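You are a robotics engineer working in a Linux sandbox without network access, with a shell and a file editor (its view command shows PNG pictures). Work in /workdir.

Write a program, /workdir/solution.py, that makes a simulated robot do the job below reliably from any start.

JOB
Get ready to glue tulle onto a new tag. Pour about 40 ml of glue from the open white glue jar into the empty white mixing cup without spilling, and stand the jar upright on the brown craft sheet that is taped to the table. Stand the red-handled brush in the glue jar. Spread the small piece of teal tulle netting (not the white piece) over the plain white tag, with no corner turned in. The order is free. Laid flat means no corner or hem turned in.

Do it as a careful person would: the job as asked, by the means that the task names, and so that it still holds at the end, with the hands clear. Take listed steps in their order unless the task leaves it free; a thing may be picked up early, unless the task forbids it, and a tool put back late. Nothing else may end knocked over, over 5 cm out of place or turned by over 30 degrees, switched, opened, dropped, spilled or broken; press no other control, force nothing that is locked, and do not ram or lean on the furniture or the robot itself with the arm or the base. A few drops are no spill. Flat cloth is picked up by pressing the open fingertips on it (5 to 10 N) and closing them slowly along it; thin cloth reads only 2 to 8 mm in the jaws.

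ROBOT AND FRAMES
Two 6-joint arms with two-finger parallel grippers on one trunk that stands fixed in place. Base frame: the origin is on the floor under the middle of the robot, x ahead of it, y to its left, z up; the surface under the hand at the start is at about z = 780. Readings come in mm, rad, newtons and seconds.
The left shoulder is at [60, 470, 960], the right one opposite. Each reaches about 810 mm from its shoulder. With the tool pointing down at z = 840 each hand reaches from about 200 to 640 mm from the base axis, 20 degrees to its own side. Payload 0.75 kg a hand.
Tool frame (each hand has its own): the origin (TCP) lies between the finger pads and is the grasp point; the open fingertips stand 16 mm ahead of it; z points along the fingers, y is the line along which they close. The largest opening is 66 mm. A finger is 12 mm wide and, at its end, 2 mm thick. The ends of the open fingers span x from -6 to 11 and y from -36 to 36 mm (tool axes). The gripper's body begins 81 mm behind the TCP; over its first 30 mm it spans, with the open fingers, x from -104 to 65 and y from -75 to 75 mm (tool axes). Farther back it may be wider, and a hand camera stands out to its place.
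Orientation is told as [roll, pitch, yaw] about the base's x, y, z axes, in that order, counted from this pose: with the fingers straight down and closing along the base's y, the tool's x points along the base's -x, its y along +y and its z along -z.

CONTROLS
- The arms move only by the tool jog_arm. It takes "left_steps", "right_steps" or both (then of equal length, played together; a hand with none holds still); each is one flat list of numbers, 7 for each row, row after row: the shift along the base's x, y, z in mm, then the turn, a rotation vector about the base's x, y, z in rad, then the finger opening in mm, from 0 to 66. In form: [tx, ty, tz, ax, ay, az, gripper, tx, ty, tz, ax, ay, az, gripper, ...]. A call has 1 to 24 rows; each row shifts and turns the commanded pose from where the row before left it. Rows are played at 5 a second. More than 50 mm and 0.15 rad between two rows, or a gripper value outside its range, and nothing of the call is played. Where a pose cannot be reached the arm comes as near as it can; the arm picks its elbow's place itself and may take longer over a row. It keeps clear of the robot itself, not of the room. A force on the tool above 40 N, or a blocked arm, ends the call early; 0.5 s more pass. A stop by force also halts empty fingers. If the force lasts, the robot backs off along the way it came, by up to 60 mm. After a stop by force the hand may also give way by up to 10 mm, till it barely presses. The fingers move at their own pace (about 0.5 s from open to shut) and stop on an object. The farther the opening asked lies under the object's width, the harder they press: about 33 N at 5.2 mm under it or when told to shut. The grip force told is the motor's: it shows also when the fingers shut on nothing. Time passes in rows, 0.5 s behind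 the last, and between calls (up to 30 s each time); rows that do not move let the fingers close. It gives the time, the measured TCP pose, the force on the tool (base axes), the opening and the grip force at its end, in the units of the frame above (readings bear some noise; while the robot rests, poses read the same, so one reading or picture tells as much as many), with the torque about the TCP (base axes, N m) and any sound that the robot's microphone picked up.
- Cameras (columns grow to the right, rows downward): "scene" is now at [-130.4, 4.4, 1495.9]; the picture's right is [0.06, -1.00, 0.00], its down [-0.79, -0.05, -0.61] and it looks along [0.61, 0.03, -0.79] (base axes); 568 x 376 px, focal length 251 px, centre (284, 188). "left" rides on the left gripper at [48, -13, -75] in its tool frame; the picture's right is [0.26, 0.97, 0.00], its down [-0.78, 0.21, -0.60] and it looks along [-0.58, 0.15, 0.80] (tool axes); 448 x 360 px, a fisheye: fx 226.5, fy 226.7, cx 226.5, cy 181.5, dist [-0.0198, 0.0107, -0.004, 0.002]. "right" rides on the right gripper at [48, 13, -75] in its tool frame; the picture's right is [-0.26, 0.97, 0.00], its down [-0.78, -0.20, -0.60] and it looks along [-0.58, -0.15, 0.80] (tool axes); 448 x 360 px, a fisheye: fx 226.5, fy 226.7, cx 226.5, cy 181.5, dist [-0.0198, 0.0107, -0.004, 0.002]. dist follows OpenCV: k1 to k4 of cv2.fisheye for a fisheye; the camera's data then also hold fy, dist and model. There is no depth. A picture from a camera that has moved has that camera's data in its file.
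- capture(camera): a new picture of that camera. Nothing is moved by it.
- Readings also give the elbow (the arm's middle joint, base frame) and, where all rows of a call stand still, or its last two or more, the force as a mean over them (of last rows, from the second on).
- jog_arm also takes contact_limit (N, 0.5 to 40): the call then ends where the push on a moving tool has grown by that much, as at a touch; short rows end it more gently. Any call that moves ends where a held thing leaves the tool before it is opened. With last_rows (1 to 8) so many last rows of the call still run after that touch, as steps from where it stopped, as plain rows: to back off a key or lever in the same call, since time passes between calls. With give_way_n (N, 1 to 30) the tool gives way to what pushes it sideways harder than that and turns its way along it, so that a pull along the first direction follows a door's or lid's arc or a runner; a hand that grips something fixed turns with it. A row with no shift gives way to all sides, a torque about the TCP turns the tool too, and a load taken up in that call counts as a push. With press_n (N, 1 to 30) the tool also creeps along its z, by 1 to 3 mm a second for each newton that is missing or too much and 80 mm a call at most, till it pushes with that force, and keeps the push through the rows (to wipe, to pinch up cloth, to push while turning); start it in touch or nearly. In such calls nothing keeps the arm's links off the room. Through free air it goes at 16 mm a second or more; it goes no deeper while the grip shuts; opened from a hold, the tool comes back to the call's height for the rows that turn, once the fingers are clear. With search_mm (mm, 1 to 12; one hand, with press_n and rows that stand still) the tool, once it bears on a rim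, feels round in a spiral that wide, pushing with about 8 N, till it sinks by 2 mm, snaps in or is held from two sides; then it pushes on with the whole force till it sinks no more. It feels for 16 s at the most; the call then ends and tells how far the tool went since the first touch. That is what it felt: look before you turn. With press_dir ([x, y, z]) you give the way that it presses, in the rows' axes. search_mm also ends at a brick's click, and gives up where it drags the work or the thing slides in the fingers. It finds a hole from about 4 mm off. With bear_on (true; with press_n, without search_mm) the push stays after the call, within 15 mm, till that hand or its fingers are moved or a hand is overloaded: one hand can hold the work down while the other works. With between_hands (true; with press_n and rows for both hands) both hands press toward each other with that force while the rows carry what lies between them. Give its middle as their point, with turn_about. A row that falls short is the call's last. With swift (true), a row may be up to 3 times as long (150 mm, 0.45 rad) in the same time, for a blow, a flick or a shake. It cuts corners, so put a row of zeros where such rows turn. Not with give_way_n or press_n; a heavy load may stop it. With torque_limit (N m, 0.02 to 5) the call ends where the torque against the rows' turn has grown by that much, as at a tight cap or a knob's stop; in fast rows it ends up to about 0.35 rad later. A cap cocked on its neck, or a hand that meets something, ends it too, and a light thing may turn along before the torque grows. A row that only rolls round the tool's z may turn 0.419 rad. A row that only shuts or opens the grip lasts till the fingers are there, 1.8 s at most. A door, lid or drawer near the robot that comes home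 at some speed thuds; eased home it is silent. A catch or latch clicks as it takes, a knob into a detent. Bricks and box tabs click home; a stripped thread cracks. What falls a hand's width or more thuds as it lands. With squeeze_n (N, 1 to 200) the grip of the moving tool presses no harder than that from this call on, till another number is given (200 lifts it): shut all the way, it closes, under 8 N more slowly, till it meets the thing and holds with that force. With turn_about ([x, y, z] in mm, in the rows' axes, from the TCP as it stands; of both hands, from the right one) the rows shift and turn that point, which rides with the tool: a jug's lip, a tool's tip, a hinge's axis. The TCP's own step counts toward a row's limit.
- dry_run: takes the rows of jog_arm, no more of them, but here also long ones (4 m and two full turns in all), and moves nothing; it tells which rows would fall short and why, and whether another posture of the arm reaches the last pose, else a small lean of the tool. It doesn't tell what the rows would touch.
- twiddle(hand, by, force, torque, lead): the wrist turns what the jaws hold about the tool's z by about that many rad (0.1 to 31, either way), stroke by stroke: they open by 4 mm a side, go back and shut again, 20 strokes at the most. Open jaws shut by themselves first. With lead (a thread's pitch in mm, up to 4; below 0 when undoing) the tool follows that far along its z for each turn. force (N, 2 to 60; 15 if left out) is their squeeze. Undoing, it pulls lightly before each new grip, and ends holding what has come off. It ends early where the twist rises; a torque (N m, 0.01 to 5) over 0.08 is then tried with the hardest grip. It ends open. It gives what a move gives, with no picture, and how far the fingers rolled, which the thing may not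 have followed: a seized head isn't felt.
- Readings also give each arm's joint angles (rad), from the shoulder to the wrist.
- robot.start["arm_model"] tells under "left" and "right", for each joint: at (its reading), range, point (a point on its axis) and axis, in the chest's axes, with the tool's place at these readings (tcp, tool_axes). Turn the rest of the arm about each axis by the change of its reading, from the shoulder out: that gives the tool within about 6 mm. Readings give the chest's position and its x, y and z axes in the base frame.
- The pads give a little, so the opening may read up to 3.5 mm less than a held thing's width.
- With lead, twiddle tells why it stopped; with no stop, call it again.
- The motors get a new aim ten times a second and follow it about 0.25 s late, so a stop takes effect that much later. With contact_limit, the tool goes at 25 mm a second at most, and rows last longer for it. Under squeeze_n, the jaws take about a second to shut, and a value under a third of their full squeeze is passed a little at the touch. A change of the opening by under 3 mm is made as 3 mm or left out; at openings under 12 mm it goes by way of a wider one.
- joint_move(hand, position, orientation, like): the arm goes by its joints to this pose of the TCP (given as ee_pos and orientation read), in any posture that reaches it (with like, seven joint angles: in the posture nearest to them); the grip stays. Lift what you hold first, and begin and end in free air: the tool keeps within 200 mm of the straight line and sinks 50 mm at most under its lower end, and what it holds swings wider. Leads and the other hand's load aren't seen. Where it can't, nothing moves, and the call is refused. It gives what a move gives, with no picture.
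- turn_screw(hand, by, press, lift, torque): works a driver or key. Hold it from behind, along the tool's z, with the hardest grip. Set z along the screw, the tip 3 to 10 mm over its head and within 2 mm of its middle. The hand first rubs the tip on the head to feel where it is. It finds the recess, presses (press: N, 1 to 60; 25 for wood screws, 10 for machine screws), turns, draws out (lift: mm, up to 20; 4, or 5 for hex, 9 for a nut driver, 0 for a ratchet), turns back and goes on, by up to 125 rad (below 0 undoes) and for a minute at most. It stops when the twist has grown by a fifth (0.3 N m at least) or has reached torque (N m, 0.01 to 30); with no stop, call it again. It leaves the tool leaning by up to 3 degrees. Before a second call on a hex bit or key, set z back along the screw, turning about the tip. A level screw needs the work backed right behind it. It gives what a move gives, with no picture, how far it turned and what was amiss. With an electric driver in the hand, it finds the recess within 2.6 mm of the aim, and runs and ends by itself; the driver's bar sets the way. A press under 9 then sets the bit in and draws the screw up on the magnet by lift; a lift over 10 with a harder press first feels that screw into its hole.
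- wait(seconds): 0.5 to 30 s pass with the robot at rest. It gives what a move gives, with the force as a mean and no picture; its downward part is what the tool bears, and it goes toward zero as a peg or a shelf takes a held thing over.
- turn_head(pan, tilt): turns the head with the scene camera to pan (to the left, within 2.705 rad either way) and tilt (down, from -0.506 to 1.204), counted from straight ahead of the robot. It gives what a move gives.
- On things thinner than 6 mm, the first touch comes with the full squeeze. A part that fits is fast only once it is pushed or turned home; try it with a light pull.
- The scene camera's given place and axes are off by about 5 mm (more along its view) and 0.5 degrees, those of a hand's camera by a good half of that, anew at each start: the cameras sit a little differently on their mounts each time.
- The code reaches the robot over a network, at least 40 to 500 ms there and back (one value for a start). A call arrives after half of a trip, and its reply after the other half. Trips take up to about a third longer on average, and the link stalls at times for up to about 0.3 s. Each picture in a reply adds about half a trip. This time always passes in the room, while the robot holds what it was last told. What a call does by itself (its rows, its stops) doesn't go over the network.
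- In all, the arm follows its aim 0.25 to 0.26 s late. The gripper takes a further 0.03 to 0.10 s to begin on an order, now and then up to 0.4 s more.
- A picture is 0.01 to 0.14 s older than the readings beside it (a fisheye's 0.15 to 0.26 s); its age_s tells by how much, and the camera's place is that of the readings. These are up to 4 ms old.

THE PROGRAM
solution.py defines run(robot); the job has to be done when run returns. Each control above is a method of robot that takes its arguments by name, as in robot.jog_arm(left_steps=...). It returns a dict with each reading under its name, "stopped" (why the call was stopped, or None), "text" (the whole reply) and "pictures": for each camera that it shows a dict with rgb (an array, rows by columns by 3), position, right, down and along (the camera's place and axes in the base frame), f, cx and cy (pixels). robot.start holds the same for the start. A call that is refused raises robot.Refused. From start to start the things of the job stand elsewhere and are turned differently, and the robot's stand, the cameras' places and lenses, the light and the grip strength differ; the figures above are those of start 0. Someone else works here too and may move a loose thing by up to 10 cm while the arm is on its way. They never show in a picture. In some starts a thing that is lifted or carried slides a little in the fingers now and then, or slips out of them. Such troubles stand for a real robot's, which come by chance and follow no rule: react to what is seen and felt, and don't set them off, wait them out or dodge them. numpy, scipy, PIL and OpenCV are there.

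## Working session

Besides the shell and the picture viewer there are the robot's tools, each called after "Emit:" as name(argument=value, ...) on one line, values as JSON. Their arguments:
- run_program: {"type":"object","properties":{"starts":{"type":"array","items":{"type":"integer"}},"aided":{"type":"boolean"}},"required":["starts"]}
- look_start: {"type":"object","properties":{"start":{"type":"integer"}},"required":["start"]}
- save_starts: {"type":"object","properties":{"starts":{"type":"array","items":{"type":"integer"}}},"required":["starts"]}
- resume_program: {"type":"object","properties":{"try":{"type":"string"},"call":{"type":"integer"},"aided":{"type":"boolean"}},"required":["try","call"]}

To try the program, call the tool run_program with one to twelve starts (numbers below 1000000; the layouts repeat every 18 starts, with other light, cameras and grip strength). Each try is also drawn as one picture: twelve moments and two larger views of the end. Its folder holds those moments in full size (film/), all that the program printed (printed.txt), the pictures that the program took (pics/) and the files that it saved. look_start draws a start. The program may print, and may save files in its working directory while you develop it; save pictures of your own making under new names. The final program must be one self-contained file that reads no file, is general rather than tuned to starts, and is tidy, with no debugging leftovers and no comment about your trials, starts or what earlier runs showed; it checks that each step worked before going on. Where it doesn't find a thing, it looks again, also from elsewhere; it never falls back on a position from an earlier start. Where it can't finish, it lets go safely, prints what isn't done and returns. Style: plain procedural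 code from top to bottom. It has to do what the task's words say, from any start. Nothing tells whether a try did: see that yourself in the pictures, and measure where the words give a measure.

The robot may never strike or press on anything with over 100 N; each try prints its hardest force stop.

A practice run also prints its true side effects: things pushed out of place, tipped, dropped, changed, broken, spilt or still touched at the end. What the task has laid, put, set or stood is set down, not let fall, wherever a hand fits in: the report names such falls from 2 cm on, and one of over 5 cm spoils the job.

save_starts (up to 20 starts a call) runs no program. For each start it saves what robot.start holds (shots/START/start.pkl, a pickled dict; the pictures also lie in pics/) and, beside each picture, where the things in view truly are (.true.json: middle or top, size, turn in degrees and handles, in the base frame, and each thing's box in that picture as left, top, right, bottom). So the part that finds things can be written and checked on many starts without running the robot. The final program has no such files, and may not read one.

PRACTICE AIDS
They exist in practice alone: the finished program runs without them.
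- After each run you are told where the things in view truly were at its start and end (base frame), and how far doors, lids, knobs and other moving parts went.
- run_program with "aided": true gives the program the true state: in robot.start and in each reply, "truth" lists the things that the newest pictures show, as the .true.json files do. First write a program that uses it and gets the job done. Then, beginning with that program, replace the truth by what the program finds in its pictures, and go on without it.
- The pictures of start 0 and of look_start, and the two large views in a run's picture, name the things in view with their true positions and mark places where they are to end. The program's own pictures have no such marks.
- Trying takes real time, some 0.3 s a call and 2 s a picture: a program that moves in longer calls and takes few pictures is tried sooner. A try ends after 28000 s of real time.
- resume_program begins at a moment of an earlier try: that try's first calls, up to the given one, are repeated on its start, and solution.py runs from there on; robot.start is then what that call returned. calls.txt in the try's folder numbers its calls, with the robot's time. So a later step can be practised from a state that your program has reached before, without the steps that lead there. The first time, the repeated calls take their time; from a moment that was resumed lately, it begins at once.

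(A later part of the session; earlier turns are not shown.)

```bash
cd /workdir && wc -l src/* && cat build.sh
```

```text
   21 src/00_head.py
  265 src/10_arm.py
  121 src/20_cam.py
  174 src/30_rings.py
  134 src/35_flat.py
   72 src/40_search.py
  228 src/50_tulle.py
  158 src/60_jar.py
  171 src/70_brush.py
   41 src/90_run.py
   56 src/dev.py
 1441 total
#!/bin/bash
# ./build.sh final -> clean solution.py ; ./build.sh [extra.py] -> with logging
cd /workdir
if [ "$1" = final ]; then cat src/[0-9]*.py | grep -v '# DEV$' > solution.py; else cat src/[0-9]*.py src/dev.py $1 > solution.py; fi
python3 -m py_compile solution.py
```

```bash
cd /workdir && cat src/00_head.py src/10_arm.py src/20_cam.py
```

```text
"""Pour 40 ml of glue, stand the jar on the craft sheet with the brush in it, spread the tulle on the tag."""
from itertools import product

import cv2
import numpy as np
from scipy.ndimage import gaussian_filter1d, maximum_filter1d, uniform_filter
from scipy.optimize import least_squares
from scipy.spatial.transform import Rotation

TABLE = 780.0
JAR_HEIGHT, CRUST_RADIUS, MOUTH_RADIUS = 85.0, 24.0, 22.5
CUP_HEIGHT, CUP_RADIUS = 51.0, 39.0
CUP_DEPTH, CUP_FLOOR, CUP_FLARE = 49.0, 27.0, 0.22
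UP = np.array([0.0, 0.0, 1.0])
STATE = {}


class Unfinished(Exception):
    """A step that went wrong; its text says how."""


# ---------------------------------------------------------------- arm geometry

SHOULDER = {'left': np.array([60.0, 470.0, 960.0]), 'right': np.array([60.0, -470.0, 960.0])}
JOINT_SIGN = {'left': np.array([-1, 1, 1, -1, 1, -1]), 'right': np.ones(6)}
UPPER_ARM, FOREARM, HAND = 305.9, 300.0, 199.8
ELBOW_OFFSET = np.arctan2(60.0, 300.0)
JOINT_LOW = np.array([-3.054, -1.815, 0.035, -3.054, -1.833, -3.054])
JOINT_HIGH = np.array([3.054, 1.222, 3.107, 3.054, 2.199, 3.054])
JOINT_LAG = np.array([0.002, 0.012, 0.007, 0.001, 0.003, 0.003])
FINGERS_DOWN = np.diag([-1.0, 1.0, -1.0])
FINGERTIPS = np.array([4.0, 0.0, 16.0])
HAND_BALLS = np.array([[52, -13, -85, 32], [0, 25, -40, 22], [0, -25, -40, 22], [0, 45, -112, 34], [0, -45, -112, 34],
                       [-70, 0, -112, 38], [35, 0, -135, 35]], float)


def rx(a):
    return np.array([[1, 0, 0], [0, np.cos(a), -np.sin(a)], [0, np.sin(a), np.cos(a)]])


def ry(a):
    return np.array([[np.cos(a), 0, np.sin(a)], [0, 1, 0], [-np.sin(a), 0, np.cos(a)]])


def rz(a):
    return np.array([[np.cos(a), -np.sin(a), 0], [np.sin(a), np.cos(a), 0], [0, 0, 1]])


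def turn(vector):
    return Rotation.from_rotvec(vector).as_matrix()


def turn_of(matrix):
    return Rotation.from_matrix(matrix).as_rotvec()


def unit(v):
    return np.asarray(v, float) / np.linalg.norm(v)


def heading(angle):
    return np.array([np.cos(angle), np.sin(angle), 0.0])


def angle_of(direction):
    return np.arctan2(direction[1], direction[0])


def apart(a, b):
    """Level distance between two points."""
    return np.hypot(a[0] - b[0], a[1] - b[1])


def bearing(hand, point):
    """Direction of a point as seen from the shoulder."""
    return angle_of(point[:2] - SHOULDER[hand][:2])


def attitude(azimuth, lean, roll=0.0):
    """Tool axes with the fingers leaning from the vertical toward an azimuth."""
    return rz(azimuth) @ ry(-lean) @ FINGERS_DOWN @ rz(roll)


def tipped(azimuth, lean):
    """The turn that leans fingers from the vertical toward an azimuth."""
    return turn(heading(azimuth - np.pi / 2) * lean)


def forward(hand, q):
    waist = rz(q[0])
    elbow = SHOULDER[hand] + UPPER_ARM * (waist @ ry(q[1] + ELBOW_OFFSET))[:, 2]
    forearm = waist @ ry(q[1] + q[2] - np.pi / 2)
    axes = forearm @ rx(q[3]) @ ry(q[4]) @ rx(q[5]) @ ry(np.pi / 2)
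    return elbow + FOREARM * forearm[:, 0] + HAND * axes[:, 2], axes


def inverse(hand, position, axes, near=0.0):
    """Joint angles for a pose (the wrist posture nearest to `near`), or None out of reach."""
    wrist = position - HAND * axes[:, 2] - SHOULDER[hand]
    span = np.linalg.norm(wrist)
    if not 60 < span < UPPER_ARM + FOREARM - 1:
        return None
    waist = np.arctan2(wrist[1], wrist[0])
    shoulder = (np.arctan2(np.hypot(wrist[0], wrist[1]), wrist[2]) - ELBOW_OFFSET
                - np.arccos((UPPER_ARM ** 2 + span ** 2 - FOREARM ** 2) / (2 * UPPER_ARM * span)))
    elbow = ELBOW_OFFSET + np.arccos((span ** 2 - UPPER_ARM ** 2 - FOREARM ** 2) / (2 * UPPER_ARM * FOREARM))
    w = (rz(waist) @ ry(shoulder + elbow - np.pi / 2)).T @ axes @ ry(-np.pi / 2)
    postures = [np.array([waist, shoulder, elbow, np.arctan2(s * w[1, 0], -s * w[2, 0]),
                          s * np.arccos(np.clip(w[0, 0], -1, 1)), np.arctan2(s * w[0, 1], s * w[0, 2])])
                for s in (1, -1)]
    return min(postures, key=lambda q: np.abs(q - near).sum())


def in_reach(hand, position, axes, span=590.0):
    """Whether the arm takes a pose with some room to spare."""
    q = inverse(hand, position, axes)
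    return (q is not None and np.linalg.norm(position - HAND * axes[:, 2] - SHOULDER[hand]) < span
            and (q > JOINT_LOW + 0.07).all() and (q < JOINT_HIGH - 0.07).all())


def pulled_in(hand, position, axes, span=600.0):
    """The pose, shifted toward the shoulder if the arm is too short for it."""
    wrist = position - HAND * axes[:, 2] - SHOULDER[hand]
    most = np.sqrt(max(span ** 2 - wrist[2] ** 2, 1.0))
    return position - wrist * [1, 1, 0] * max(0.0, 1 - most / np.hypot(wrist[0], wrist[1])), axes


def clearance(position, axes, others=('jar', 'cup')):
    """The least gap between the hand's bulk and the table or the standing things."""
    middles, radii = position + HAND_BALLS[:, :3] @ axes.T, HAND_BALLS[:, 3]
    gaps = [middles[:, 2] - radii - TABLE + 15]
    for name, radius, height in (('jar', 34.0, JAR_HEIGHT), ('cup', CUP_RADIUS, CUP_HEIGHT)):
        if name in others and name in STATE['seen']:
            aside = np.linalg.norm((middles - STATE['seen'][name]['at'])[:, :2], axis=1) - radius
            gaps.append(np.hypot(np.maximum(aside, 0), np.maximum(middles[:, 2] - TABLE - height, 0)) - radii)
    return np.min(gaps)


def line(start, end, step=24.0, twist=0.09):
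    """Poses along the straight way between two poses, without the first."""
    shift, rotation = end[0] - start[0], turn_of(end[1] @ start[1].T)
    count = max(1, int(np.ceil(max(np.linalg.norm(shift) / step, np.linalg.norm(rotation) / twist))))
    return [(start[0] + shift * f, turn(rotation * f) @ start[1]) for f in np.arange(1, count + 1) / count]


# ---------------------------------------------------------------- moving

SAFE_HEIGHT = 945.0
PRESS_DEPTH = 22.0
PARKED = {'left': np.array([300.0, 560.0, 1080.0]), 'right': np.array([300.0, -480.0, 1050.0])}


def reading(name):
    return np.array(STATE['reply'][name], float)


def pose(hand):
    return reading(hand + '_ee_pos'), Rotation.from_euler('xyz', reading(hand + '_orientation')).as_matrix() @ FINGERS_DOWN


def opening(hand):
    return float(reading(hand + '_gripper_width'))


def joints(hand):
    measured = np.delete(reading(hand + '_joint angles'), 2) * JOINT_SIGN[hand]
    exact = inverse(hand, *pose(hand), near=measured)
    return measured if exact is None or np.abs(exact - measured).max() > 0.03 else exact


def jog(robot, hand, rows):
    """Play rows of shift and turn with the present grip; returns why they stopped, or None."""
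    for first in range(0, len(rows), 24):
        steps = [float(v) for row in rows[first:first + 24] for v in (*row, STATE['grip'][hand])]
        STATE['reply'] = robot.jog_arm(**{hand + '_steps': steps})
        if STATE['reply']['stopped']: note('STOPPED', hand, STATE['reply']['stopped'], opening(hand))  # DEV
        load = STATE['load'].get(hand)
        if load and opening(hand) < load['least']:
            del STATE['load'][hand]
            STATE['seen'][load['name']]['at'][:2] = pose(hand)[0][:2]
            raise Unfinished(f"the {load['name']} slipped out of the fingers")
        if STATE['reply']['stopped']:
            break
    return STATE['reply']['stopped']


def follow(robot, hand, poses):
    """Go through poses, leading each joint by the lag that its friction causes. A stopped move is taken up again twice."""
    for _ in range(3):
        q, lag = joints(hand), STATE['lag'][hand]
        last, turning, rows = forward(hand, q + lag), q, []
        for aim in poses:
            q = inverse(hand, *pulled_in(hand, *aim), near=q)
            if q is None:
                raise Unfinished('a pose is out of reach')
            moving = np.abs(q - turning) > 0.002
            lag = np.where(moving, np.sign(q - turning) * JOINT_LAG, lag)
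            turning = np.where(moving, q, turning)
            for row_end in line(last, forward(hand, q + lag), 48.0, 0.145):
                rows.append(np.r_[row_end[0] - last[0], turn_of(row_end[1] @ last[1].T)])
                last = row_end
        STATE['lag'][hand] = lag
        if not jog(robot, hand, rows):
            return
        STATE['lag'][hand], now = np.zeros(6), pose(hand)
        nearest = int(np.argmin([len(line(now, aim, 2.0, 0.01)) for aim in poses]))
        poses = line(now, poses[nearest], 10.0, 0.05) + poses[nearest + 1:]
    raise Unfinished(f"the {hand} arm was stopped: {STATE['reply']['stopped']}")


def move(robot, hand, position, axes, step=20.0, within=None):
    """Go straight to a pose; with `within` (mm), correct until the readings are that near."""
    follow(robot, hand, line(pose(hand), (position, axes), step))
    for _ in range(4 if within else 0):
        now = pose(hand)
        if np.linalg.norm(now[0] - position) < within and np.linalg.norm(turn_of(now[1] @ axes.T)) < 0.02:
            break
        follow(robot, hand, line(now, (position, axes)))


def glide(robot, hand, corners, step):
    """Go from where the hand is through some poses, easing in and out."""
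    fine = [p for a, b in zip([pose(hand)] + corners, corners) for p in line(a, b, step / 8, step / 2100)]
    times = np.linspace(0, 1, 3 + int(len(fine) / 8 * 1.4))[1:]
    follow(robot, hand, [fine[int(round(t * t * (3 - 2 * t) * (len(fine) - 1)))] for t in times])


def travel(robot, hand, position, axes, step=36.0, floor=SAFE_HEIGHT):
    """Rise over everything on the table, swing the joints round to a pose and sink to it."""
    def raised(place, tool):
        return pulled_in(hand, np.r_[place[:2], max(place[2], floor)], tool, 590.0)

    first, last = inverse(hand, *raised(*pose(hand)), near=joints(hand)), inverse(hand, *raised(position, axes))
    if first is None or last is None:
        raise Unfinished('a pose is out of reach')
    swing = np.linspace(first, last, 2 + int(np.abs(last - first).max() / 0.15))
    glide(robot, hand, [raised(*forward(hand, q)) for q in swing] + [(position, axes)], step)


def work_fingers(robot, hand, widths, press=None):
    """Take the fingers through these openings, one in each row; with `press` (N) the hand bears down meanwhile."""
    STATE['grip'][hand] = float(widths[-1])
    steps = {hand + '_steps': [float(v) for width in widths for v in (0, 0, 0, 0, 0, 0, width)]}
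    STATE['reply'] = robot.jog_arm(**steps, **(dict(press_n=press, press_dir=[0, 0, -1]) if press else {}))
    if STATE['reply']['stopped']: note('STOPPED fingers', STATE['reply']['stopped'])  # DEV
    if press and not STATE['reply']['stopped']:
        (position, axes), q = pose(hand), joints(hand)
        STATE['lag'][hand] = inverse(hand, *pulled_in(hand, position - PRESS_DEPTH * UP, axes), near=q) - q


def touch_down(robot, hand, position, axes, press):
    """Sink slowly to a pose in which something touches, and on till the hand bears down with `press` N."""
    follow(robot, hand, line(pose(hand), (position, axes), 3.0) + [(position, axes)])
    note('  sunk', pose(hand)[0] - position, reading(hand + '_contact_force'))  # DEV
    work_fingers(robot, hand, [STATE['grip'][hand]] * 10, press)
    note('  pressed', pose(hand)[0] - position, reading(hand + '_contact_force'))  # DEV


def ease_off(robot, hand):
    """Take back most of the push that a press has left."""
    jog(robot, hand, [np.r_[0, 0, PRESS_DEPTH / 4, 0, 0, 0]] * 3)
    STATE['lag'][hand] = STATE['lag'][hand] / 4


def hold(hand, name, least):
    """Note what the fingers have shut on, and where; from now on an opening under `least` means that it is lost."""
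    if opening(hand) < least:
        raise Unfinished(f'the fingers missed the {name}')
    STATE['load'][hand] = dict(name=name, least=least, taken=pose(hand))


def release(robot, hand, widths):
    STATE['load'].pop(hand, None)
    work_fingers(robot, hand, widths)


def rise(robot, hand, height=60.0):
    move(robot, hand, pose(hand)[0] + height * UP, pose(hand)[1], step=8)


def park(robot, hand):
    if np.linalg.norm(pose(hand)[0] - PARKED[hand]) > 40:
        STATE['grip'][hand] = 66.0
        travel(robot, hand, PARKED[hand], attitude(0, 0), floor=1000.0)


# ---------------------------------------------------------------- pictures

CAMERA_PLACE = {'left': np.array([48.0, -13.0, -75.0]), 'right': np.array([48.0, 13.0, -75.0])}
FINGER_OUTLINES = np.array([[[9.1, -49.2, 2], [8.6, -33.6, 16], [-1.0, -33.5, 16], [-15.2, -37.6, -3]],
                            [[9.4, 49.3, 2], [8.8, 33.7, 16], [-0.6, 33.5, 16], [-4.9, 32.8, -3]]])
GREY, BLUE, GREEN, TEAL = 0, 1, 2, 3


def overexposed(picture):
    return (picture['rgb'].max(2) > 250).mean()


def look(robot, camera, tries=3):
    """The least overexposed of a few new pictures, with its shades: log grey, blue over red, green over red and teal."""
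    pictures = []
    while len(pictures) < tries and all(overexposed(picture) > 0.12 for picture in pictures):
        pictures.append(robot.capture(camera=camera)['pictures'][camera])
    picture = dict(min(pictures, key=overexposed))
    for name in ('position', 'right', 'down', 'along'):
        picture[name] = np.array(picture[name], float)
    if camera in STATE['mount']:
        picture['position'] = picture['position'] + pose(camera)[1] @ STATE['mount'][camera]
    logs = np.log(cv2.GaussianBlur(picture['rgb'].astype(np.float32), (0, 0), 0.7) + 10)
    teal = np.log(picture['rgb'].astype(np.float32) + 10) @ np.float32([-0.7, 1.0, -0.3])
    picture['shades'] = np.dstack([logs.mean(2), logs[..., 2] - logs[..., 0], logs[..., 1] - logs[..., 0], teal])
    return picture


def project(picture, points):
    """Pixels (column, row) of points in the base frame."""
    d = np.asarray(points, float) - picture['position']
    x, y, z = d @ picture['right'], d @ picture['down'], d @ picture['along']
    if 'dist' in picture:
        off = np.hypot(x, y) + 1e-9
        angle = np.arctan2(off, z)
        scale = angle * np.polyval([*picture['dist'][::-1], 1.0], np.minimum(angle, 1.5) ** 2) / off
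    else:
        scale = 1 / np.maximum(z, 1e-6)
    return np.stack([picture['cx'] + picture['f'] * x * scale,
                     picture['cy'] + picture.get('fy', picture['f']) * y * scale], -1)


def sample(picture, points, image=None):
    """The picture's shades, or an image's values, at a 2-D array of points; NaN outside the picture."""
    image = picture['shades'] if image is None else image
    pixels = project(picture, points).astype(np.float32)
    return cv2.remap(image.astype(np.float32), pixels[..., 0], pixels[..., 1], cv2.INTER_LINEAR,
                     borderMode=cv2.BORDER_CONSTANT, borderValue=[np.nan] * 4)


def grid(middle, half, cell, across=(1, 0, 0), along=(0, 1, 0)):
    """Points of a square round `middle`: columns run `across`, rows `along`."""
    steps = np.arange(-int(half / cell), int(half / cell) + 1) * cell
    return middle + steps[None, :, None] * np.array(across) + steps[:, None, None] * np.array(along)


def on_plane(picture, points, through, normal=UP):
    """Where the lines of sight to the points cross a plane."""
    sight = points - picture['position']
    return picture['position'] + sight * ((through - picture['position']) @ normal / (sight @ normal))[..., None]


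def rescaled(picture, point, scale):
    """Where a thing truly is that looks `scale` times too large when taken to be at `point`."""
    return picture['position'] + (point - picture['position']) / scale


def against_table(picture, middle):
    """The picture's shades less those of the bare table round `middle`; where it is overexposed, dark specks count as teal."""
    points, brightest = grid(np.r_[middle[:2], TABLE], 240, 4), picture['rgb'].max(2)
    seen = np.isfinite(sample(picture, points, brightest)) & (points[..., 0] < 560)
    if seen.sum() < 100:
        return picture['shades'] * np.nan
    near, level = sample(picture, points)[seen], sample(picture, points, brightest)[seen]
    table = np.median(near[near[:, GREY] >= np.percentile(near[:, GREY], 60)], 0)
    exposed = (level < 245) & (level > 0.8 * min(np.percentile(level, 85), 245))
    if exposed.any():
        table[BLUE:] = np.median(near[exposed, BLUE:], 0)
    shades = picture['shades'] - table
    specks = cv2.morphologyEx(picture['rgb'][..., 0], cv2.MORPH_BLACKHAT, disc(3)) / 255
    shades[..., TEAL] = np.where(brightest > 250, np.clip(3 * (specks - 0.016), 0, 0.1), shades[..., TEAL])
    return shades


def on_workplace(points):
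    """Whether points lie on the near part of the table, clear of the supplies along its back."""
    return (points[..., 0] > 200) & (points[..., 0] < 740)


def smooth(values, sigma):
    """A blur that leaves NaN out."""
    known = np.isfinite(values).astype(np.float32)
    total = cv2.GaussianBlur(np.nan_to_num(values).astype(np.float32), (0, 0), sigma)
    return np.where(known > 0, total / (cv2.GaussianBlur(known, (0, 0), sigma) + 1e-6), np.nan)


def patches(mask, least):
    """The connected parts of a mask with at least so many cells, the largest first."""
    _, labels, stats, _ = cv2.connectedComponentsWithStats(mask.astype(np.uint8))
    areas = stats[:, cv2.CC_STAT_AREA]
    return [labels == k for k in np.argsort(-areas) if k and areas[k] >= least]


def disc(radius):
    return cv2.getStructuringElement(cv2.MORPH_ELLIPSE, (2 * int(radius) + 1,) * 2)


def fit_mount(picture):
    """How far the left camera sits from its given place (tool axes), by the outline of the open fingers."""
    position, axes = pose('left')
    outline = np.vstack([np.linspace(finger[k], finger[k + 1], 12) for finger in FINGER_OUTLINES for k in range(3)])
    edges = np.hypot(*np.gradient(np.log(np.minimum(cv2.GaussianBlur(picture['rgb'].mean(2), (0, 0), 1.0), 170) + 40)))
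    shift = np.zeros(3)
    for reach, step in ((9, 1.0), (1, 0.2)):
        steps = np.arange(-reach, reach + step / 2, step)
        shifts = shift + np.stack(np.meshgrid(steps, steps, steps), -1).reshape(-1, 1, 3)
        scores = sample(picture, position + (outline - shifts) @ axes.T, edges).mean(1)
        shift = shifts[scores.argmax(), 0]
    return shift, scores.max()
```

```bash
cd /workdir && cat src/30_rings.py src/35_flat.py src/40_search.py
```

```text
# ---------------------------------------------------------------- finding the jar and the cup

def spokes(normal, count):
    """Unit directions all round a normal."""
    across = unit(np.cross(normal, [0.3, 0.9, 0.1]))
    angles = np.arange(count) * 2 * np.pi / count
    return np.outer(np.cos(angles), across) + np.outer(np.sin(angles), np.cross(normal, across))


def circles(middle, radii, normal=UP, count=72):
    """Points of circles: one row for each angle, one column for each radius."""
    return middle + spokes(normal, count)[:, None, :] * np.atleast_1d(radii)[None, :, None]


def fit_rings(picture, rings, guess, search, normal=UP, allowed=None, spread=0.15):
    """Middle of concentric edges, and the share of them that shows.

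    Each ring is an image that rises outward there, its radius and the slope (per mm) that counts as an edge.
    """
    cell = max(0.5, 0.8 * np.linalg.norm(guess - picture['position']) / picture['f'], search / 150)
    largest = max(ring[1] for ring in rings)
    points = grid(guess, search + 1.4 * largest, cell, *spokes(normal, 4)[:2])
    barred = np.linalg.norm(points - guess, axis=2) > search
    if allowed:
        barred |= ~allowed(points)
    slopes = []
    for image, radius, clear in rings:
        slope_y, slope_x = (np.nan_to_num(g) / cell for g in np.gradient(sample(picture, points, image)))
        size = np.hypot(slope_x, slope_y) + clear
        slopes.append((slope_x / size, slope_y / size, radius))
    reach = int(1.35 * largest / cell)
    y, x = np.mgrid[-reach:reach + 1, -reach:reach + 1] * cell
    r = np.hypot(x, y) + 1e-6
    best = -1.0, guess
    for scale in np.exp(np.arange(-spread, spread + 0.001, 0.025)):
        score = 0
        for slope_x, slope_y, radius in slopes:
            band = np.exp(-0.5 * ((r - radius * scale) / max(0.8, cell)) ** 2)
            band /= band.sum() * len(rings)
            score = (score + cv2.filter2D(slope_x, -1, band * x / r, borderType=cv2.BORDER_CONSTANT)
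                     + cv2.filter2D(slope_y, -1, band * y / r, borderType=cv2.BORDER_CONSTANT))
        score[barred] = -1
        place = np.unravel_index(score.argmax(), score.shape)
        if score[place] > best[0]:
            best = score[place], rescaled(picture, points[place], scale)
    return best[1], best[0]


def slope(polar, sigma):
    """The outward rise per mm of a shade that is sampled along spokes in steps of 0.2 mm."""
    return gaussian_filter1d(polar, sigma, 1, order=1) / 0.2


def rim_edge(polar):
    """The cup's rim shows as a fall of blue and a sharp step in grey."""
    grey = polar[..., GREY]
    return 0.3 * np.nan_to_num(abs(slope(grey, 3) - slope(grey, 10))) - slope(polar[..., BLUE], 3)


def pool_edge(polar):
    """The pool's edge shows as a rise of blue, a sharp step in grey and a dark line just outside."""
    grey = polar[..., GREY]
    step = np.nan_to_num(np.maximum(abs(slope(grey, 2)) - abs(slope(grey, 6)), 0))
    dark = np.roll(np.gradient(slope(grey, 3.5), 0.2, axis=1), -2, 1)
    return slope(polar[..., BLUE], 3) + step + 0.2 * dark


def fit_edge(picture, guess, radius, search, spread, kind):
    """Middle, radius and clearness of a round edge of some kind in the level plane through `guess`."""
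    middle, directions = np.array(guess, float), spokes(UP, 120)
    for reach, span in ((search, spread), (search / 4, spread / 2), (0.4, 1)):
        margin, count = int((1.5 * reach + 3) / 0.2), int(span / 0.2)
        radii = radius + 0.2 * np.arange(-count - margin, count + margin + 1)
        polar = gaussian_filter1d(sample(picture, circles(middle, radii, UP, 120)), 1.0, 0, mode='wrap')
        edge = np.nan_to_num(np.tanh(kind(polar) / 0.04))
        shifts = grid(np.zeros(3), reach * 1.01, reach / 6).reshape(-1, 3)
        columns = np.round(shifts @ directions.T / 0.2).astype(int)[..., None] + margin + np.arange(2 * count + 1)
        scores = edge[np.arange(120)[:, None], columns].mean(1)
        best = scores.max(1).argmax()
        weights = np.maximum(scores[best] - scores[best].max() + 0.01, 0)
        middle, radius = middle + shifts[best], weights @ radii[margin:-margin] / weights.sum()
    return middle, radius, scores.max()


def fit_rim(picture, guess, search):
    """The middle of the cup's rim near a guess, and how clearly it shows."""
    middle, radius, clear = fit_edge(picture, guess, CUP_RADIUS, search, 3.5, rim_edge)
    return rescaled(picture, middle, radius / CUP_RADIUS), clear


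def fit_crust(picture, guess, normal=UP, search=4.0):
    """Middle of the beaded ring of dried glue on the jar's lip, and how clearly it stands out."""
    image = np.log(picture['rgb'].mean(2) + 25)
    radii = np.arange(15, 33, 0.15)
    middle, angles = np.array(guess, float), np.arange(256) * 2 * np.pi / 256
    across, along = spokes(normal, 4)[:2]
    for reach in (search, 1.5, 0.6):
        polar = np.nan_to_num(sample(picture, circles(middle, radii, normal, 256), image), nan=5.0)
        ripple = gaussian_filter1d(polar, 1.0, 0, mode='wrap') - gaussian_filter1d(polar, 2.0, 0, mode='wrap')
        ripple = gaussian_filter1d(np.sqrt(gaussian_filter1d(ripple ** 2, 3, 0, mode='wrap')), 1.5, 1)
        ripple /= ripple + np.percentile(ripple, 93) + 1e-9
        best = None
        for u in np.linspace(-reach, reach, 13):
            for v in np.linspace(-reach, reach, 13):
                shift = np.round((u * np.cos(angles) + v * np.sin(angles)) / 0.15).astype(int)
                columns = np.clip(np.arange(30, 90) + shift[:, None], 0, len(radii) - 1)
                profile = np.take_along_axis(ripple, columns, 1).mean(0)
                if best is None or profile.max() > best[0].max():
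                    best = profile, u, v
        profile, u, v = best
        weight = np.maximum(profile - (0.7 * profile.max() + 0.3 * np.median(profile)), 0) + 1e-9
        radius = weight @ radii[30:90] / weight.sum()
        middle = rescaled(picture, middle + u * across + v * along, radius / CRUST_RADIUS)
    return middle, profile.max() - np.median(profile)


def blueness(shades):
    """Blue over red, without the black robot and the teal things."""
    return np.where((shades[..., GREY] > -1.25) & ~(smooth(shades[..., TEAL], 2) > 0.05), shades[..., BLUE], np.nan)


def round_things(picture, near, search, other):
    """Up to two round things that aren't known to be the `other` one, each measured both as the cup and as the jar."""
    shades = against_table(picture, near)
    rim_plane, mouth_plane = (np.r_[near[:2], TABLE + height] for height in (CUP_HEIGHT, JAR_HEIGHT))
    grey = np.where(smooth(shades[..., TEAL], 4) > 0.05, np.nan, shades[..., GREY])
    blue = np.where(picture['rgb'].max(2) > 252, 0.0, blueness(shades))
    mouth_rings = [(grey, MOUTH_RADIUS, 0.03), (-np.clip(blue, -0.1, 0.15), 31.0, 0.01)]
    rim_rings = [(-np.clip(blue, -0.03, 0.3), CUP_RADIUS, 0.01)]
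    rings, guess = (rim_rings, rim_plane) if other == 'jar' else (mouth_rings, mouth_plane)
    taken = [STATE['seen'][other]['at']] if other in STATE['seen'] else []

    def allowed(points):
        free = [np.linalg.norm(points - on_plane(picture, at, guess), axis=2) > 45 for at in taken]
        return on_workplace(points) & (np.linalg.norm(points - SHOULDER['left'], axis=2) < 710) & np.all(free, 0)

    for _ in range(2):
        middle, outline = fit_rings(picture, rings, guess, search, allowed=allowed, spread=0.1)
        taken.append(middle)
        rim, clear = fit_rim(picture, on_plane(picture, middle, rim_plane), 9)
        mouth, share = fit_rings(picture, mouth_rings[:1], on_plane(picture, middle, mouth_plane), 5 + 10 * (other == 'jar'), spread=0.1)
        inner, lip = np.nan_to_num(sample(picture, circles(mouth, [18, 25.5]), shades[..., GREY])).T
        if outline > 0.28:
            yield dict(rim=rim, clear=clear, mouth=mouth, share=share, dark=np.median(lip) - np.percentile(inner, 25))


def find_cup(picture, near, search):
    """The middle of the cup's rim: a clean round edge that is bluer inside, with no dark mouth within it."""
    for thing in round_things(picture, near, search, 'jar'):
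        misfit = abs(thing['rim'][2] - TABLE - CUP_HEIGHT - 4)
        score = thing['clear'] - 0.6 * max(0, thing['dark'] - 0.4) - 0.01 * max(0, misfit - 14)
        if score > 0.36:
            return dict(at=thing['rim'], score=score)
    return None


def find_jar(picture, near, search):
    """The middle of the jar's mouth: a pale ring that is much darker inside."""
    for thing in round_things(picture, near, search, 'cup'):
        score = thing['share'] + 0.5 * (min(thing['dark'], 1.0) - thing['clear'])
        if thing['share'] > 0.45 and score > 0.58 and thing['mouth'][2] > TABLE + JAR_HEIGHT - 15:
            return dict(at=thing['mouth'], score=score)
    return None


def measure_glue(picture, rim):
    """Millilitres in the cup, from the size of the pool, whose edge climbs the cup's flaring wall."""
    _, radius, _ = fit_edge(picture, rim - 34 * UP, 29.5, 2.0, 5.0, pool_edge)
    levels = np.arange(0, CUP_DEPTH, 0.25)
    radii, height = CUP_FLOOR + CUP_FLARE * levels, (picture['position'] - rim)[2]
    volumes = np.pi * levels * (CUP_FLOOR ** 2 + CUP_FLOOR * radii + radii ** 2) / 3000
    return np.interp(radius / (height + 34), radii / (height + CUP_DEPTH - levels), volumes)


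# ---------------------------------------------------------------- finding the flat things

TAG_OUTLINE = np.array([[-66, -33], [50, -33], [66, -19], [66, 19], [50, 33], [-66, 33], [-66, -33]], float)
TAG_RING = 55.0
HANDLE_LENGTH, HEAD_LENGTH = 135.0, 50.0
SHEET_SIZE = np.array([340.0, 520.0])


def tag_contrast(picture, image, ring, angles, scales, gap):
    """How much higher an image is just inside the outlines of tags in these poses than just outside."""
    sides = [(a, b, int(np.linalg.norm(b - a) / 5)) for a, b in zip(TAG_OUTLINE[:-1], TAG_OUTLINE[1:])]
    edge = np.vstack([np.linspace(a, b, n + 2)[1:-1] for a, b, n in sides]) - [TAG_RING, 0]
    outward = np.vstack([np.tile(unit(b - a)[::-1] * [1, -1], (n, 1)) for a, b, n in sides])
    along = np.stack([np.cos(angles), np.sin(angles), 0 * angles], -1)[:, None] * np.reshape(scales, (-1, 1, 1))
    across = np.cross(UP, along)
    inner, outer = (sample(picture, np.reshape(ring, (-1, 1, 3)) + p[:, :1] * along + p[:, 1:] * across, image)
                    for p in (edge - gap * outward, edge + gap * outward))
    return np.nan_to_num(np.tanh((inner - outer) / 0.06)).mean(1)


def find_tag(picture, near, search):
    """The white tag, by its brown ring and its outline: its middle and the direction of its length."""
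    shades = against_table(picture, near)
    blue = np.where(shades[..., GREY] > -1.0, blueness(shades), np.nan)
    points = grid(np.r_[near[:2], TABLE + 1], search + 70, 1.5)
    flat = sample(picture, points, blue)
    spot = np.nan_to_num(smooth(flat, 7) - smooth(flat, 2.5)) * on_workplace(points)
    peaks = np.argwhere((spot == cv2.dilate(spot, disc(10))) & (spot > 0.04))
    angles, best = np.radians(np.arange(0, 360, 4.0)), None
    for row, column in sorted(peaks, key=lambda p: -spot[tuple(p)])[:25]:
        scores = tag_contrast(picture, blue, points[row, column], angles, 1.0, 5.0)
        if best is None or scores.max() > best[0]:
            best = scores.max(), np.r_[points[row, column], angles[scores.argmax()], 1.0]
    if best is None or best[0] < 0.3:
        return None
    fit = best[1]
    for gap, size in ((4, 2), (3, 1.5), (2, 1), (1.5, 0.6), (1.5, 0.3), (1.5, 0.15)):
        trials = fit + size * np.array(list(product((-1, 0, 1), repeat=5))) * [1, 1, 0, 0.012, 0.014]
        scores = tag_contrast(picture, blue, trials[:, :3], trials[:, 3], trials[:, 4], gap)
        fit = trials[scores.argmax()]
    middle = rescaled(picture, fit[:3] - TAG_RING * fit[4] * heading(fit[3]), fit[4])
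    lighter = tag_contrast(picture, shades[..., GREY], fit[:3], fit[3:4], fit[4], 8.0)[0]
    ring = np.median(sample(picture, circles(fit[:3], [4, 5, 6]), shades[..., GREEN]))
    return dict(at=middle, angle=fit[3], score=scores.max()) if scores.max() > 0.28 and lighter > 0.1 and ring < -0.04 else None


def find_tulle(picture, near, search):
    """The teal tulle: its middle, its area and, for each side, the outward direction and the side's middle."""
    def solid(mask):
        return cv2.morphologyEx(cv2.morphologyEx(mask.astype(np.uint8), cv2.MORPH_CLOSE, disc(3)), cv2.MORPH_OPEN, disc(5))

    shades = against_table(picture, near)
    clear = cv2.erode((shades[..., GREY] > -0.9).astype(np.uint8), disc(2)) > 0
    points = grid(np.r_[near[:2], TABLE + 2], search + 60, 1.0)
    flat = smooth(sample(picture, points, np.where(clear, shades[..., TEAL], np.nan)), 2.0)
    for rough in patches(solid(flat > 0.011) & on_workplace(points), 2400):
        strength = np.nanpercentile(flat[rough], 60)
        part = max(patches(solid(rough & (flat > 0.42 * strength)), 1), key=np.sum, default=rough)
        whole = np.isfinite(flat[cv2.dilate(part.astype(np.uint8), disc(5)) > part]).mean()
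        middle, size, angle = cv2.minAreaRect(points[part][:, :2].astype(np.float32))
        if strength > 0.018 and whole > 0.75 and 2400 < part.sum() and max(size) < 100 and middle[0] < 630 and middle[1] > -280:
            break
    else:
        return None
    middle, sides = np.r_[middle, TABLE + 2], []
    for quarter in range(4):
        outward = heading(np.radians(angle) + quarter * np.pi / 2)
        offsets = points[part] - middle
        depth = (offsets @ outward)[np.abs(offsets @ np.cross(UP, outward)) < 15]
        sides.append((outward, middle + outward * (np.percentile(depth, 97) + 1.5 if len(depth) else 0)))
    return dict(at=middle, area=float(part.sum()), sides=sides, score=whole * min(1.0, part.sum() / 4500) + strength)


def red_line(picture, points):
    """The points of a grid that show the brush's red handle and the direction of their line, or None."""
    flat = sample(picture, points) - np.nanmedian(picture['shades'], (0, 1)) * [0, 1, 1, 0]
    red = (flat[..., GREEN] < -0.52) & (flat[..., BLUE] - flat[..., GREEN] > -0.35)
    for part in patches(cv2.morphologyEx(red.astype(np.uint8), cv2.MORPH_CLOSE, disc(2)), 150):
        middle = points[part].mean(0)
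        _, spread, axes = np.linalg.svd(points[part] - middle, full_matrices=False)
        if spread[0] > 4 * spread[1]:
            cells = points[red][(np.abs((points[red] - middle) @ axes[:2].T) < [115, 7]).all(1)]
            return cells, np.linalg.svd(cells - cells.mean(0), full_matrices=False)[2][0]
    return None


def find_brush(picture, near, search):
    """The lying brush: the middle of its handle and the direction toward its bristles."""
    handle = red_line(picture, grid(np.r_[near[:2], TABLE + 5], search + 90, 1.0))
    if handle is None:
        return None
    cells, along = handle
    first, last = np.percentile((cells - cells.mean(0)) @ along, [0.2, 99.8])
    if not 0.85 < (last - first) / HANDLE_LENGTH < 1.15:
        return None
    middle = rescaled(picture, cells.mean(0) + along * (first + last) / 2, (last - first + 1) / HANDLE_LENGTH)
    return dict(at=middle, along=along * -np.sign(first + last), score=1.0)


def find_sheet(picture):
    """The middle of the craft sheet: a rectangle of its size that is redder than the table, most of all across its edges."""
    points = grid(np.array([650.0, 50.0, TABLE]), 600, 4.0)
    flat = sample(picture, points, against_table(picture, np.array([420.0, 100.0])))
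    pale = smooth(flat[..., GREEN] + 0.1 * flat[..., GREY], 1.5)
    cells, sides = (SHEET_SIZE[::-1] / 4).astype(int), []
    for axis, way in product((0, 1), (1, -1)):
        edge = uniform_filter(np.tanh(np.nan_to_num(np.gradient(pale, axis=axis)) * way / 0.01), np.where([axis, 1 - axis], cells, 1))
        sides.append(np.roll(maximum_filter1d(edge, 5, axis), -way * (cells[axis] // 2), axis))
    brown = uniform_filter(((flat[..., GREEN] < -0.04) & (flat[..., GREY] > -0.9)).astype(float), cells, mode='constant')
    score = smooth(brown * np.mean(sides, 0), 1.5)
    note('  sheet', points.reshape(-1, 3)[score.argmax()], score.max(), np.where(np.linalg.norm(points-points.reshape(-1, 3)[score.argmax()],axis=2)>90,score,0).max())  # DEV
    return points.reshape(-1, 3)[score.argmax()] if score.max() > 0.15 else None


def on_sheet(points, margin):
    return (np.abs(points - STATE['sheet'])[..., :2] < SHEET_SIZE / 2 - margin).all(-1)


def find_bare_spot(picture, near, search):
    """A place for the jar on the sheet, in easy reach and smooth all over a disc wider than its foot."""
    points = grid(np.r_[near[:2], TABLE], search + 55, 1.5)
    flat = sample(picture, points, against_table(picture, near))
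    grey = np.where(flat[..., GREY] > -1.1, flat[..., GREY], np.nan)
    texture = np.sqrt(smooth((smooth(grey, 0.7) - smooth(grey, 2.5)) ** 2, 3))
    foot = disc(38) / disc(38).sum()
    clutter = cv2.filter2D(np.nan_to_num(np.minimum(texture, 0.04), nan=0.04), -1, foot)
    distance = np.linalg.norm((points - SHOULDER['left'])[..., :2], axis=2)
    fits = on_sheet(points, 63) & (clutter < 0.012) & (distance < 690)
    cost = np.where(fits, clutter + distance / 50000, np.inf)
    place = np.unravel_index(cost.argmin(), cost.shape)
    note('  clutter', clutter[place], distance[place])  # DEV
    return dict(at=points[place], score=-cost[place]) if fits.any() else None


# ---------------------------------------------------------------- looking for things

FINDERS = {'jar': find_jar, 'cup': find_cup, 'tag': find_tag, 'tulle': find_tulle, 'brush': find_brush,
           'bare spot': find_bare_spot}
SURVEY = [np.array([x, y, TABLE]) for x, y in ((360, 400), (470, 380), (470, 170), (350, 150), (410, -100), (300, -100))]
SWEEP = [np.array([x, y, TABLE]) for x, y in product((330, 490), (480, 330, 180, 30, -120))]


def sighting(hand, target, distance, axes, aside=12.0):
    """The pose with these axes in which the camera has a target `aside` degrees from the tool's z, clear of the fingers."""
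    return target - distance * (axes @ ry(-np.radians(aside)))[:, 2] - axes @ CAMERA_PLACE[hand], axes


def look_at(robot, hand, target, distance, azimuth=None):
    """A picture of a place from above, leaning no more than reach needs."""
    outward = bearing(hand, target)
    upright = attitude(outward if azimuth is None else azimuth, 0)
    views = [sighting(hand, target, distance, tipped(outward, lean) @ upright) for lean in np.radians(np.arange(0, 55, 3))]
    view = next((view for view in views if in_reach(hand, *view, 585)), views[-1])
    travel(robot, hand, *pulled_in(hand, *view), floor=min(SAFE_HEIGHT, max(view[0][2], 900.0)))
    return look(robot, hand)


def notice(name, picture, near, search):
    """Look for a thing in a picture and keep what is found."""
    found = FINDERS[name](picture, near, search)
    note('  notice', name, found and (found['at'], found['score']), compare(name, found))  # DEV
    if found:
        STATE['seen'][name] = found
    return found


def survey(robot):
    """Look over the whole workplace and keep the clearest sight of each thing."""
    pictures, shifts = [], []
    for place in SURVEY:
        pictures.append(look_at(robot, 'left', place, 330, 0.5 * bearing('left', place)))
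        shifts.append(fit_mount(pictures[-1]))
    STATE['mount']['left'] = np.median([shift for shift, _ in sorted(shifts, key=lambda shift: -shift[1])[:3]], 0)
    for name in ('jar', 'cup', 'tag', 'tulle', 'brush'):
        finds = [found for picture, place in zip(pictures, SURVEY) if (found := FINDERS[name](picture, place, 230))]
        if finds:
            STATE['seen'][name] = max(finds, key=lambda found: found['score'])
            note('  survey', name, STATE['seen'][name]['at'], [f['score'] for f in finds], compare(name, STATE['seen'][name]))  # DEV


def locate(robot, name, hand='left', azimuth=None, distance=215):
    """A close sight of a thing: where it was last seen, else round that place, else anywhere on the workplace."""
    last = STATE['seen'][name]['at'] if name in STATE['seen'] else SURVEY[0]
    places = [(last, distance)] + [(last + 70 * heading(a), 300) for a in np.radians([180, 0, 90, 270])]
    places += [(place, 260) for place in sorted(SWEEP, key=lambda place: apart(place, last))]
    for place, far in places:
        found = notice(name, look_at(robot, hand, place, far, azimuth), place, 150 if far == distance else 190)
        if found and (far > distance or apart(found['at'], place) > 45):
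            found = notice(name, look_at(robot, hand, found['at'], distance, azimuth), found['at'], 60)
        if found:
            return found
    raise Unfinished(f'the {name} was not found')


def locate_sheet(robot):
    """Find the craft sheet with the head's camera, both arms out of its view."""
    for hand in SHOULDER:
        park(robot, hand)
    for pan, tilt in product((0.1, 0.3, -0.1), (0.8, 0.65)):
        STATE['reply'] = robot.turn_head(pan=pan, tilt=tilt)
        middle = find_sheet(look(robot, 'scene'))
        if middle is not None:
            STATE['sheet'] = middle
            STATE['seen']['bare spot'] = dict(at=middle - 150 * heading(bearing('left', middle)))
            return
    raise Unfinished('the craft sheet was not found')
```

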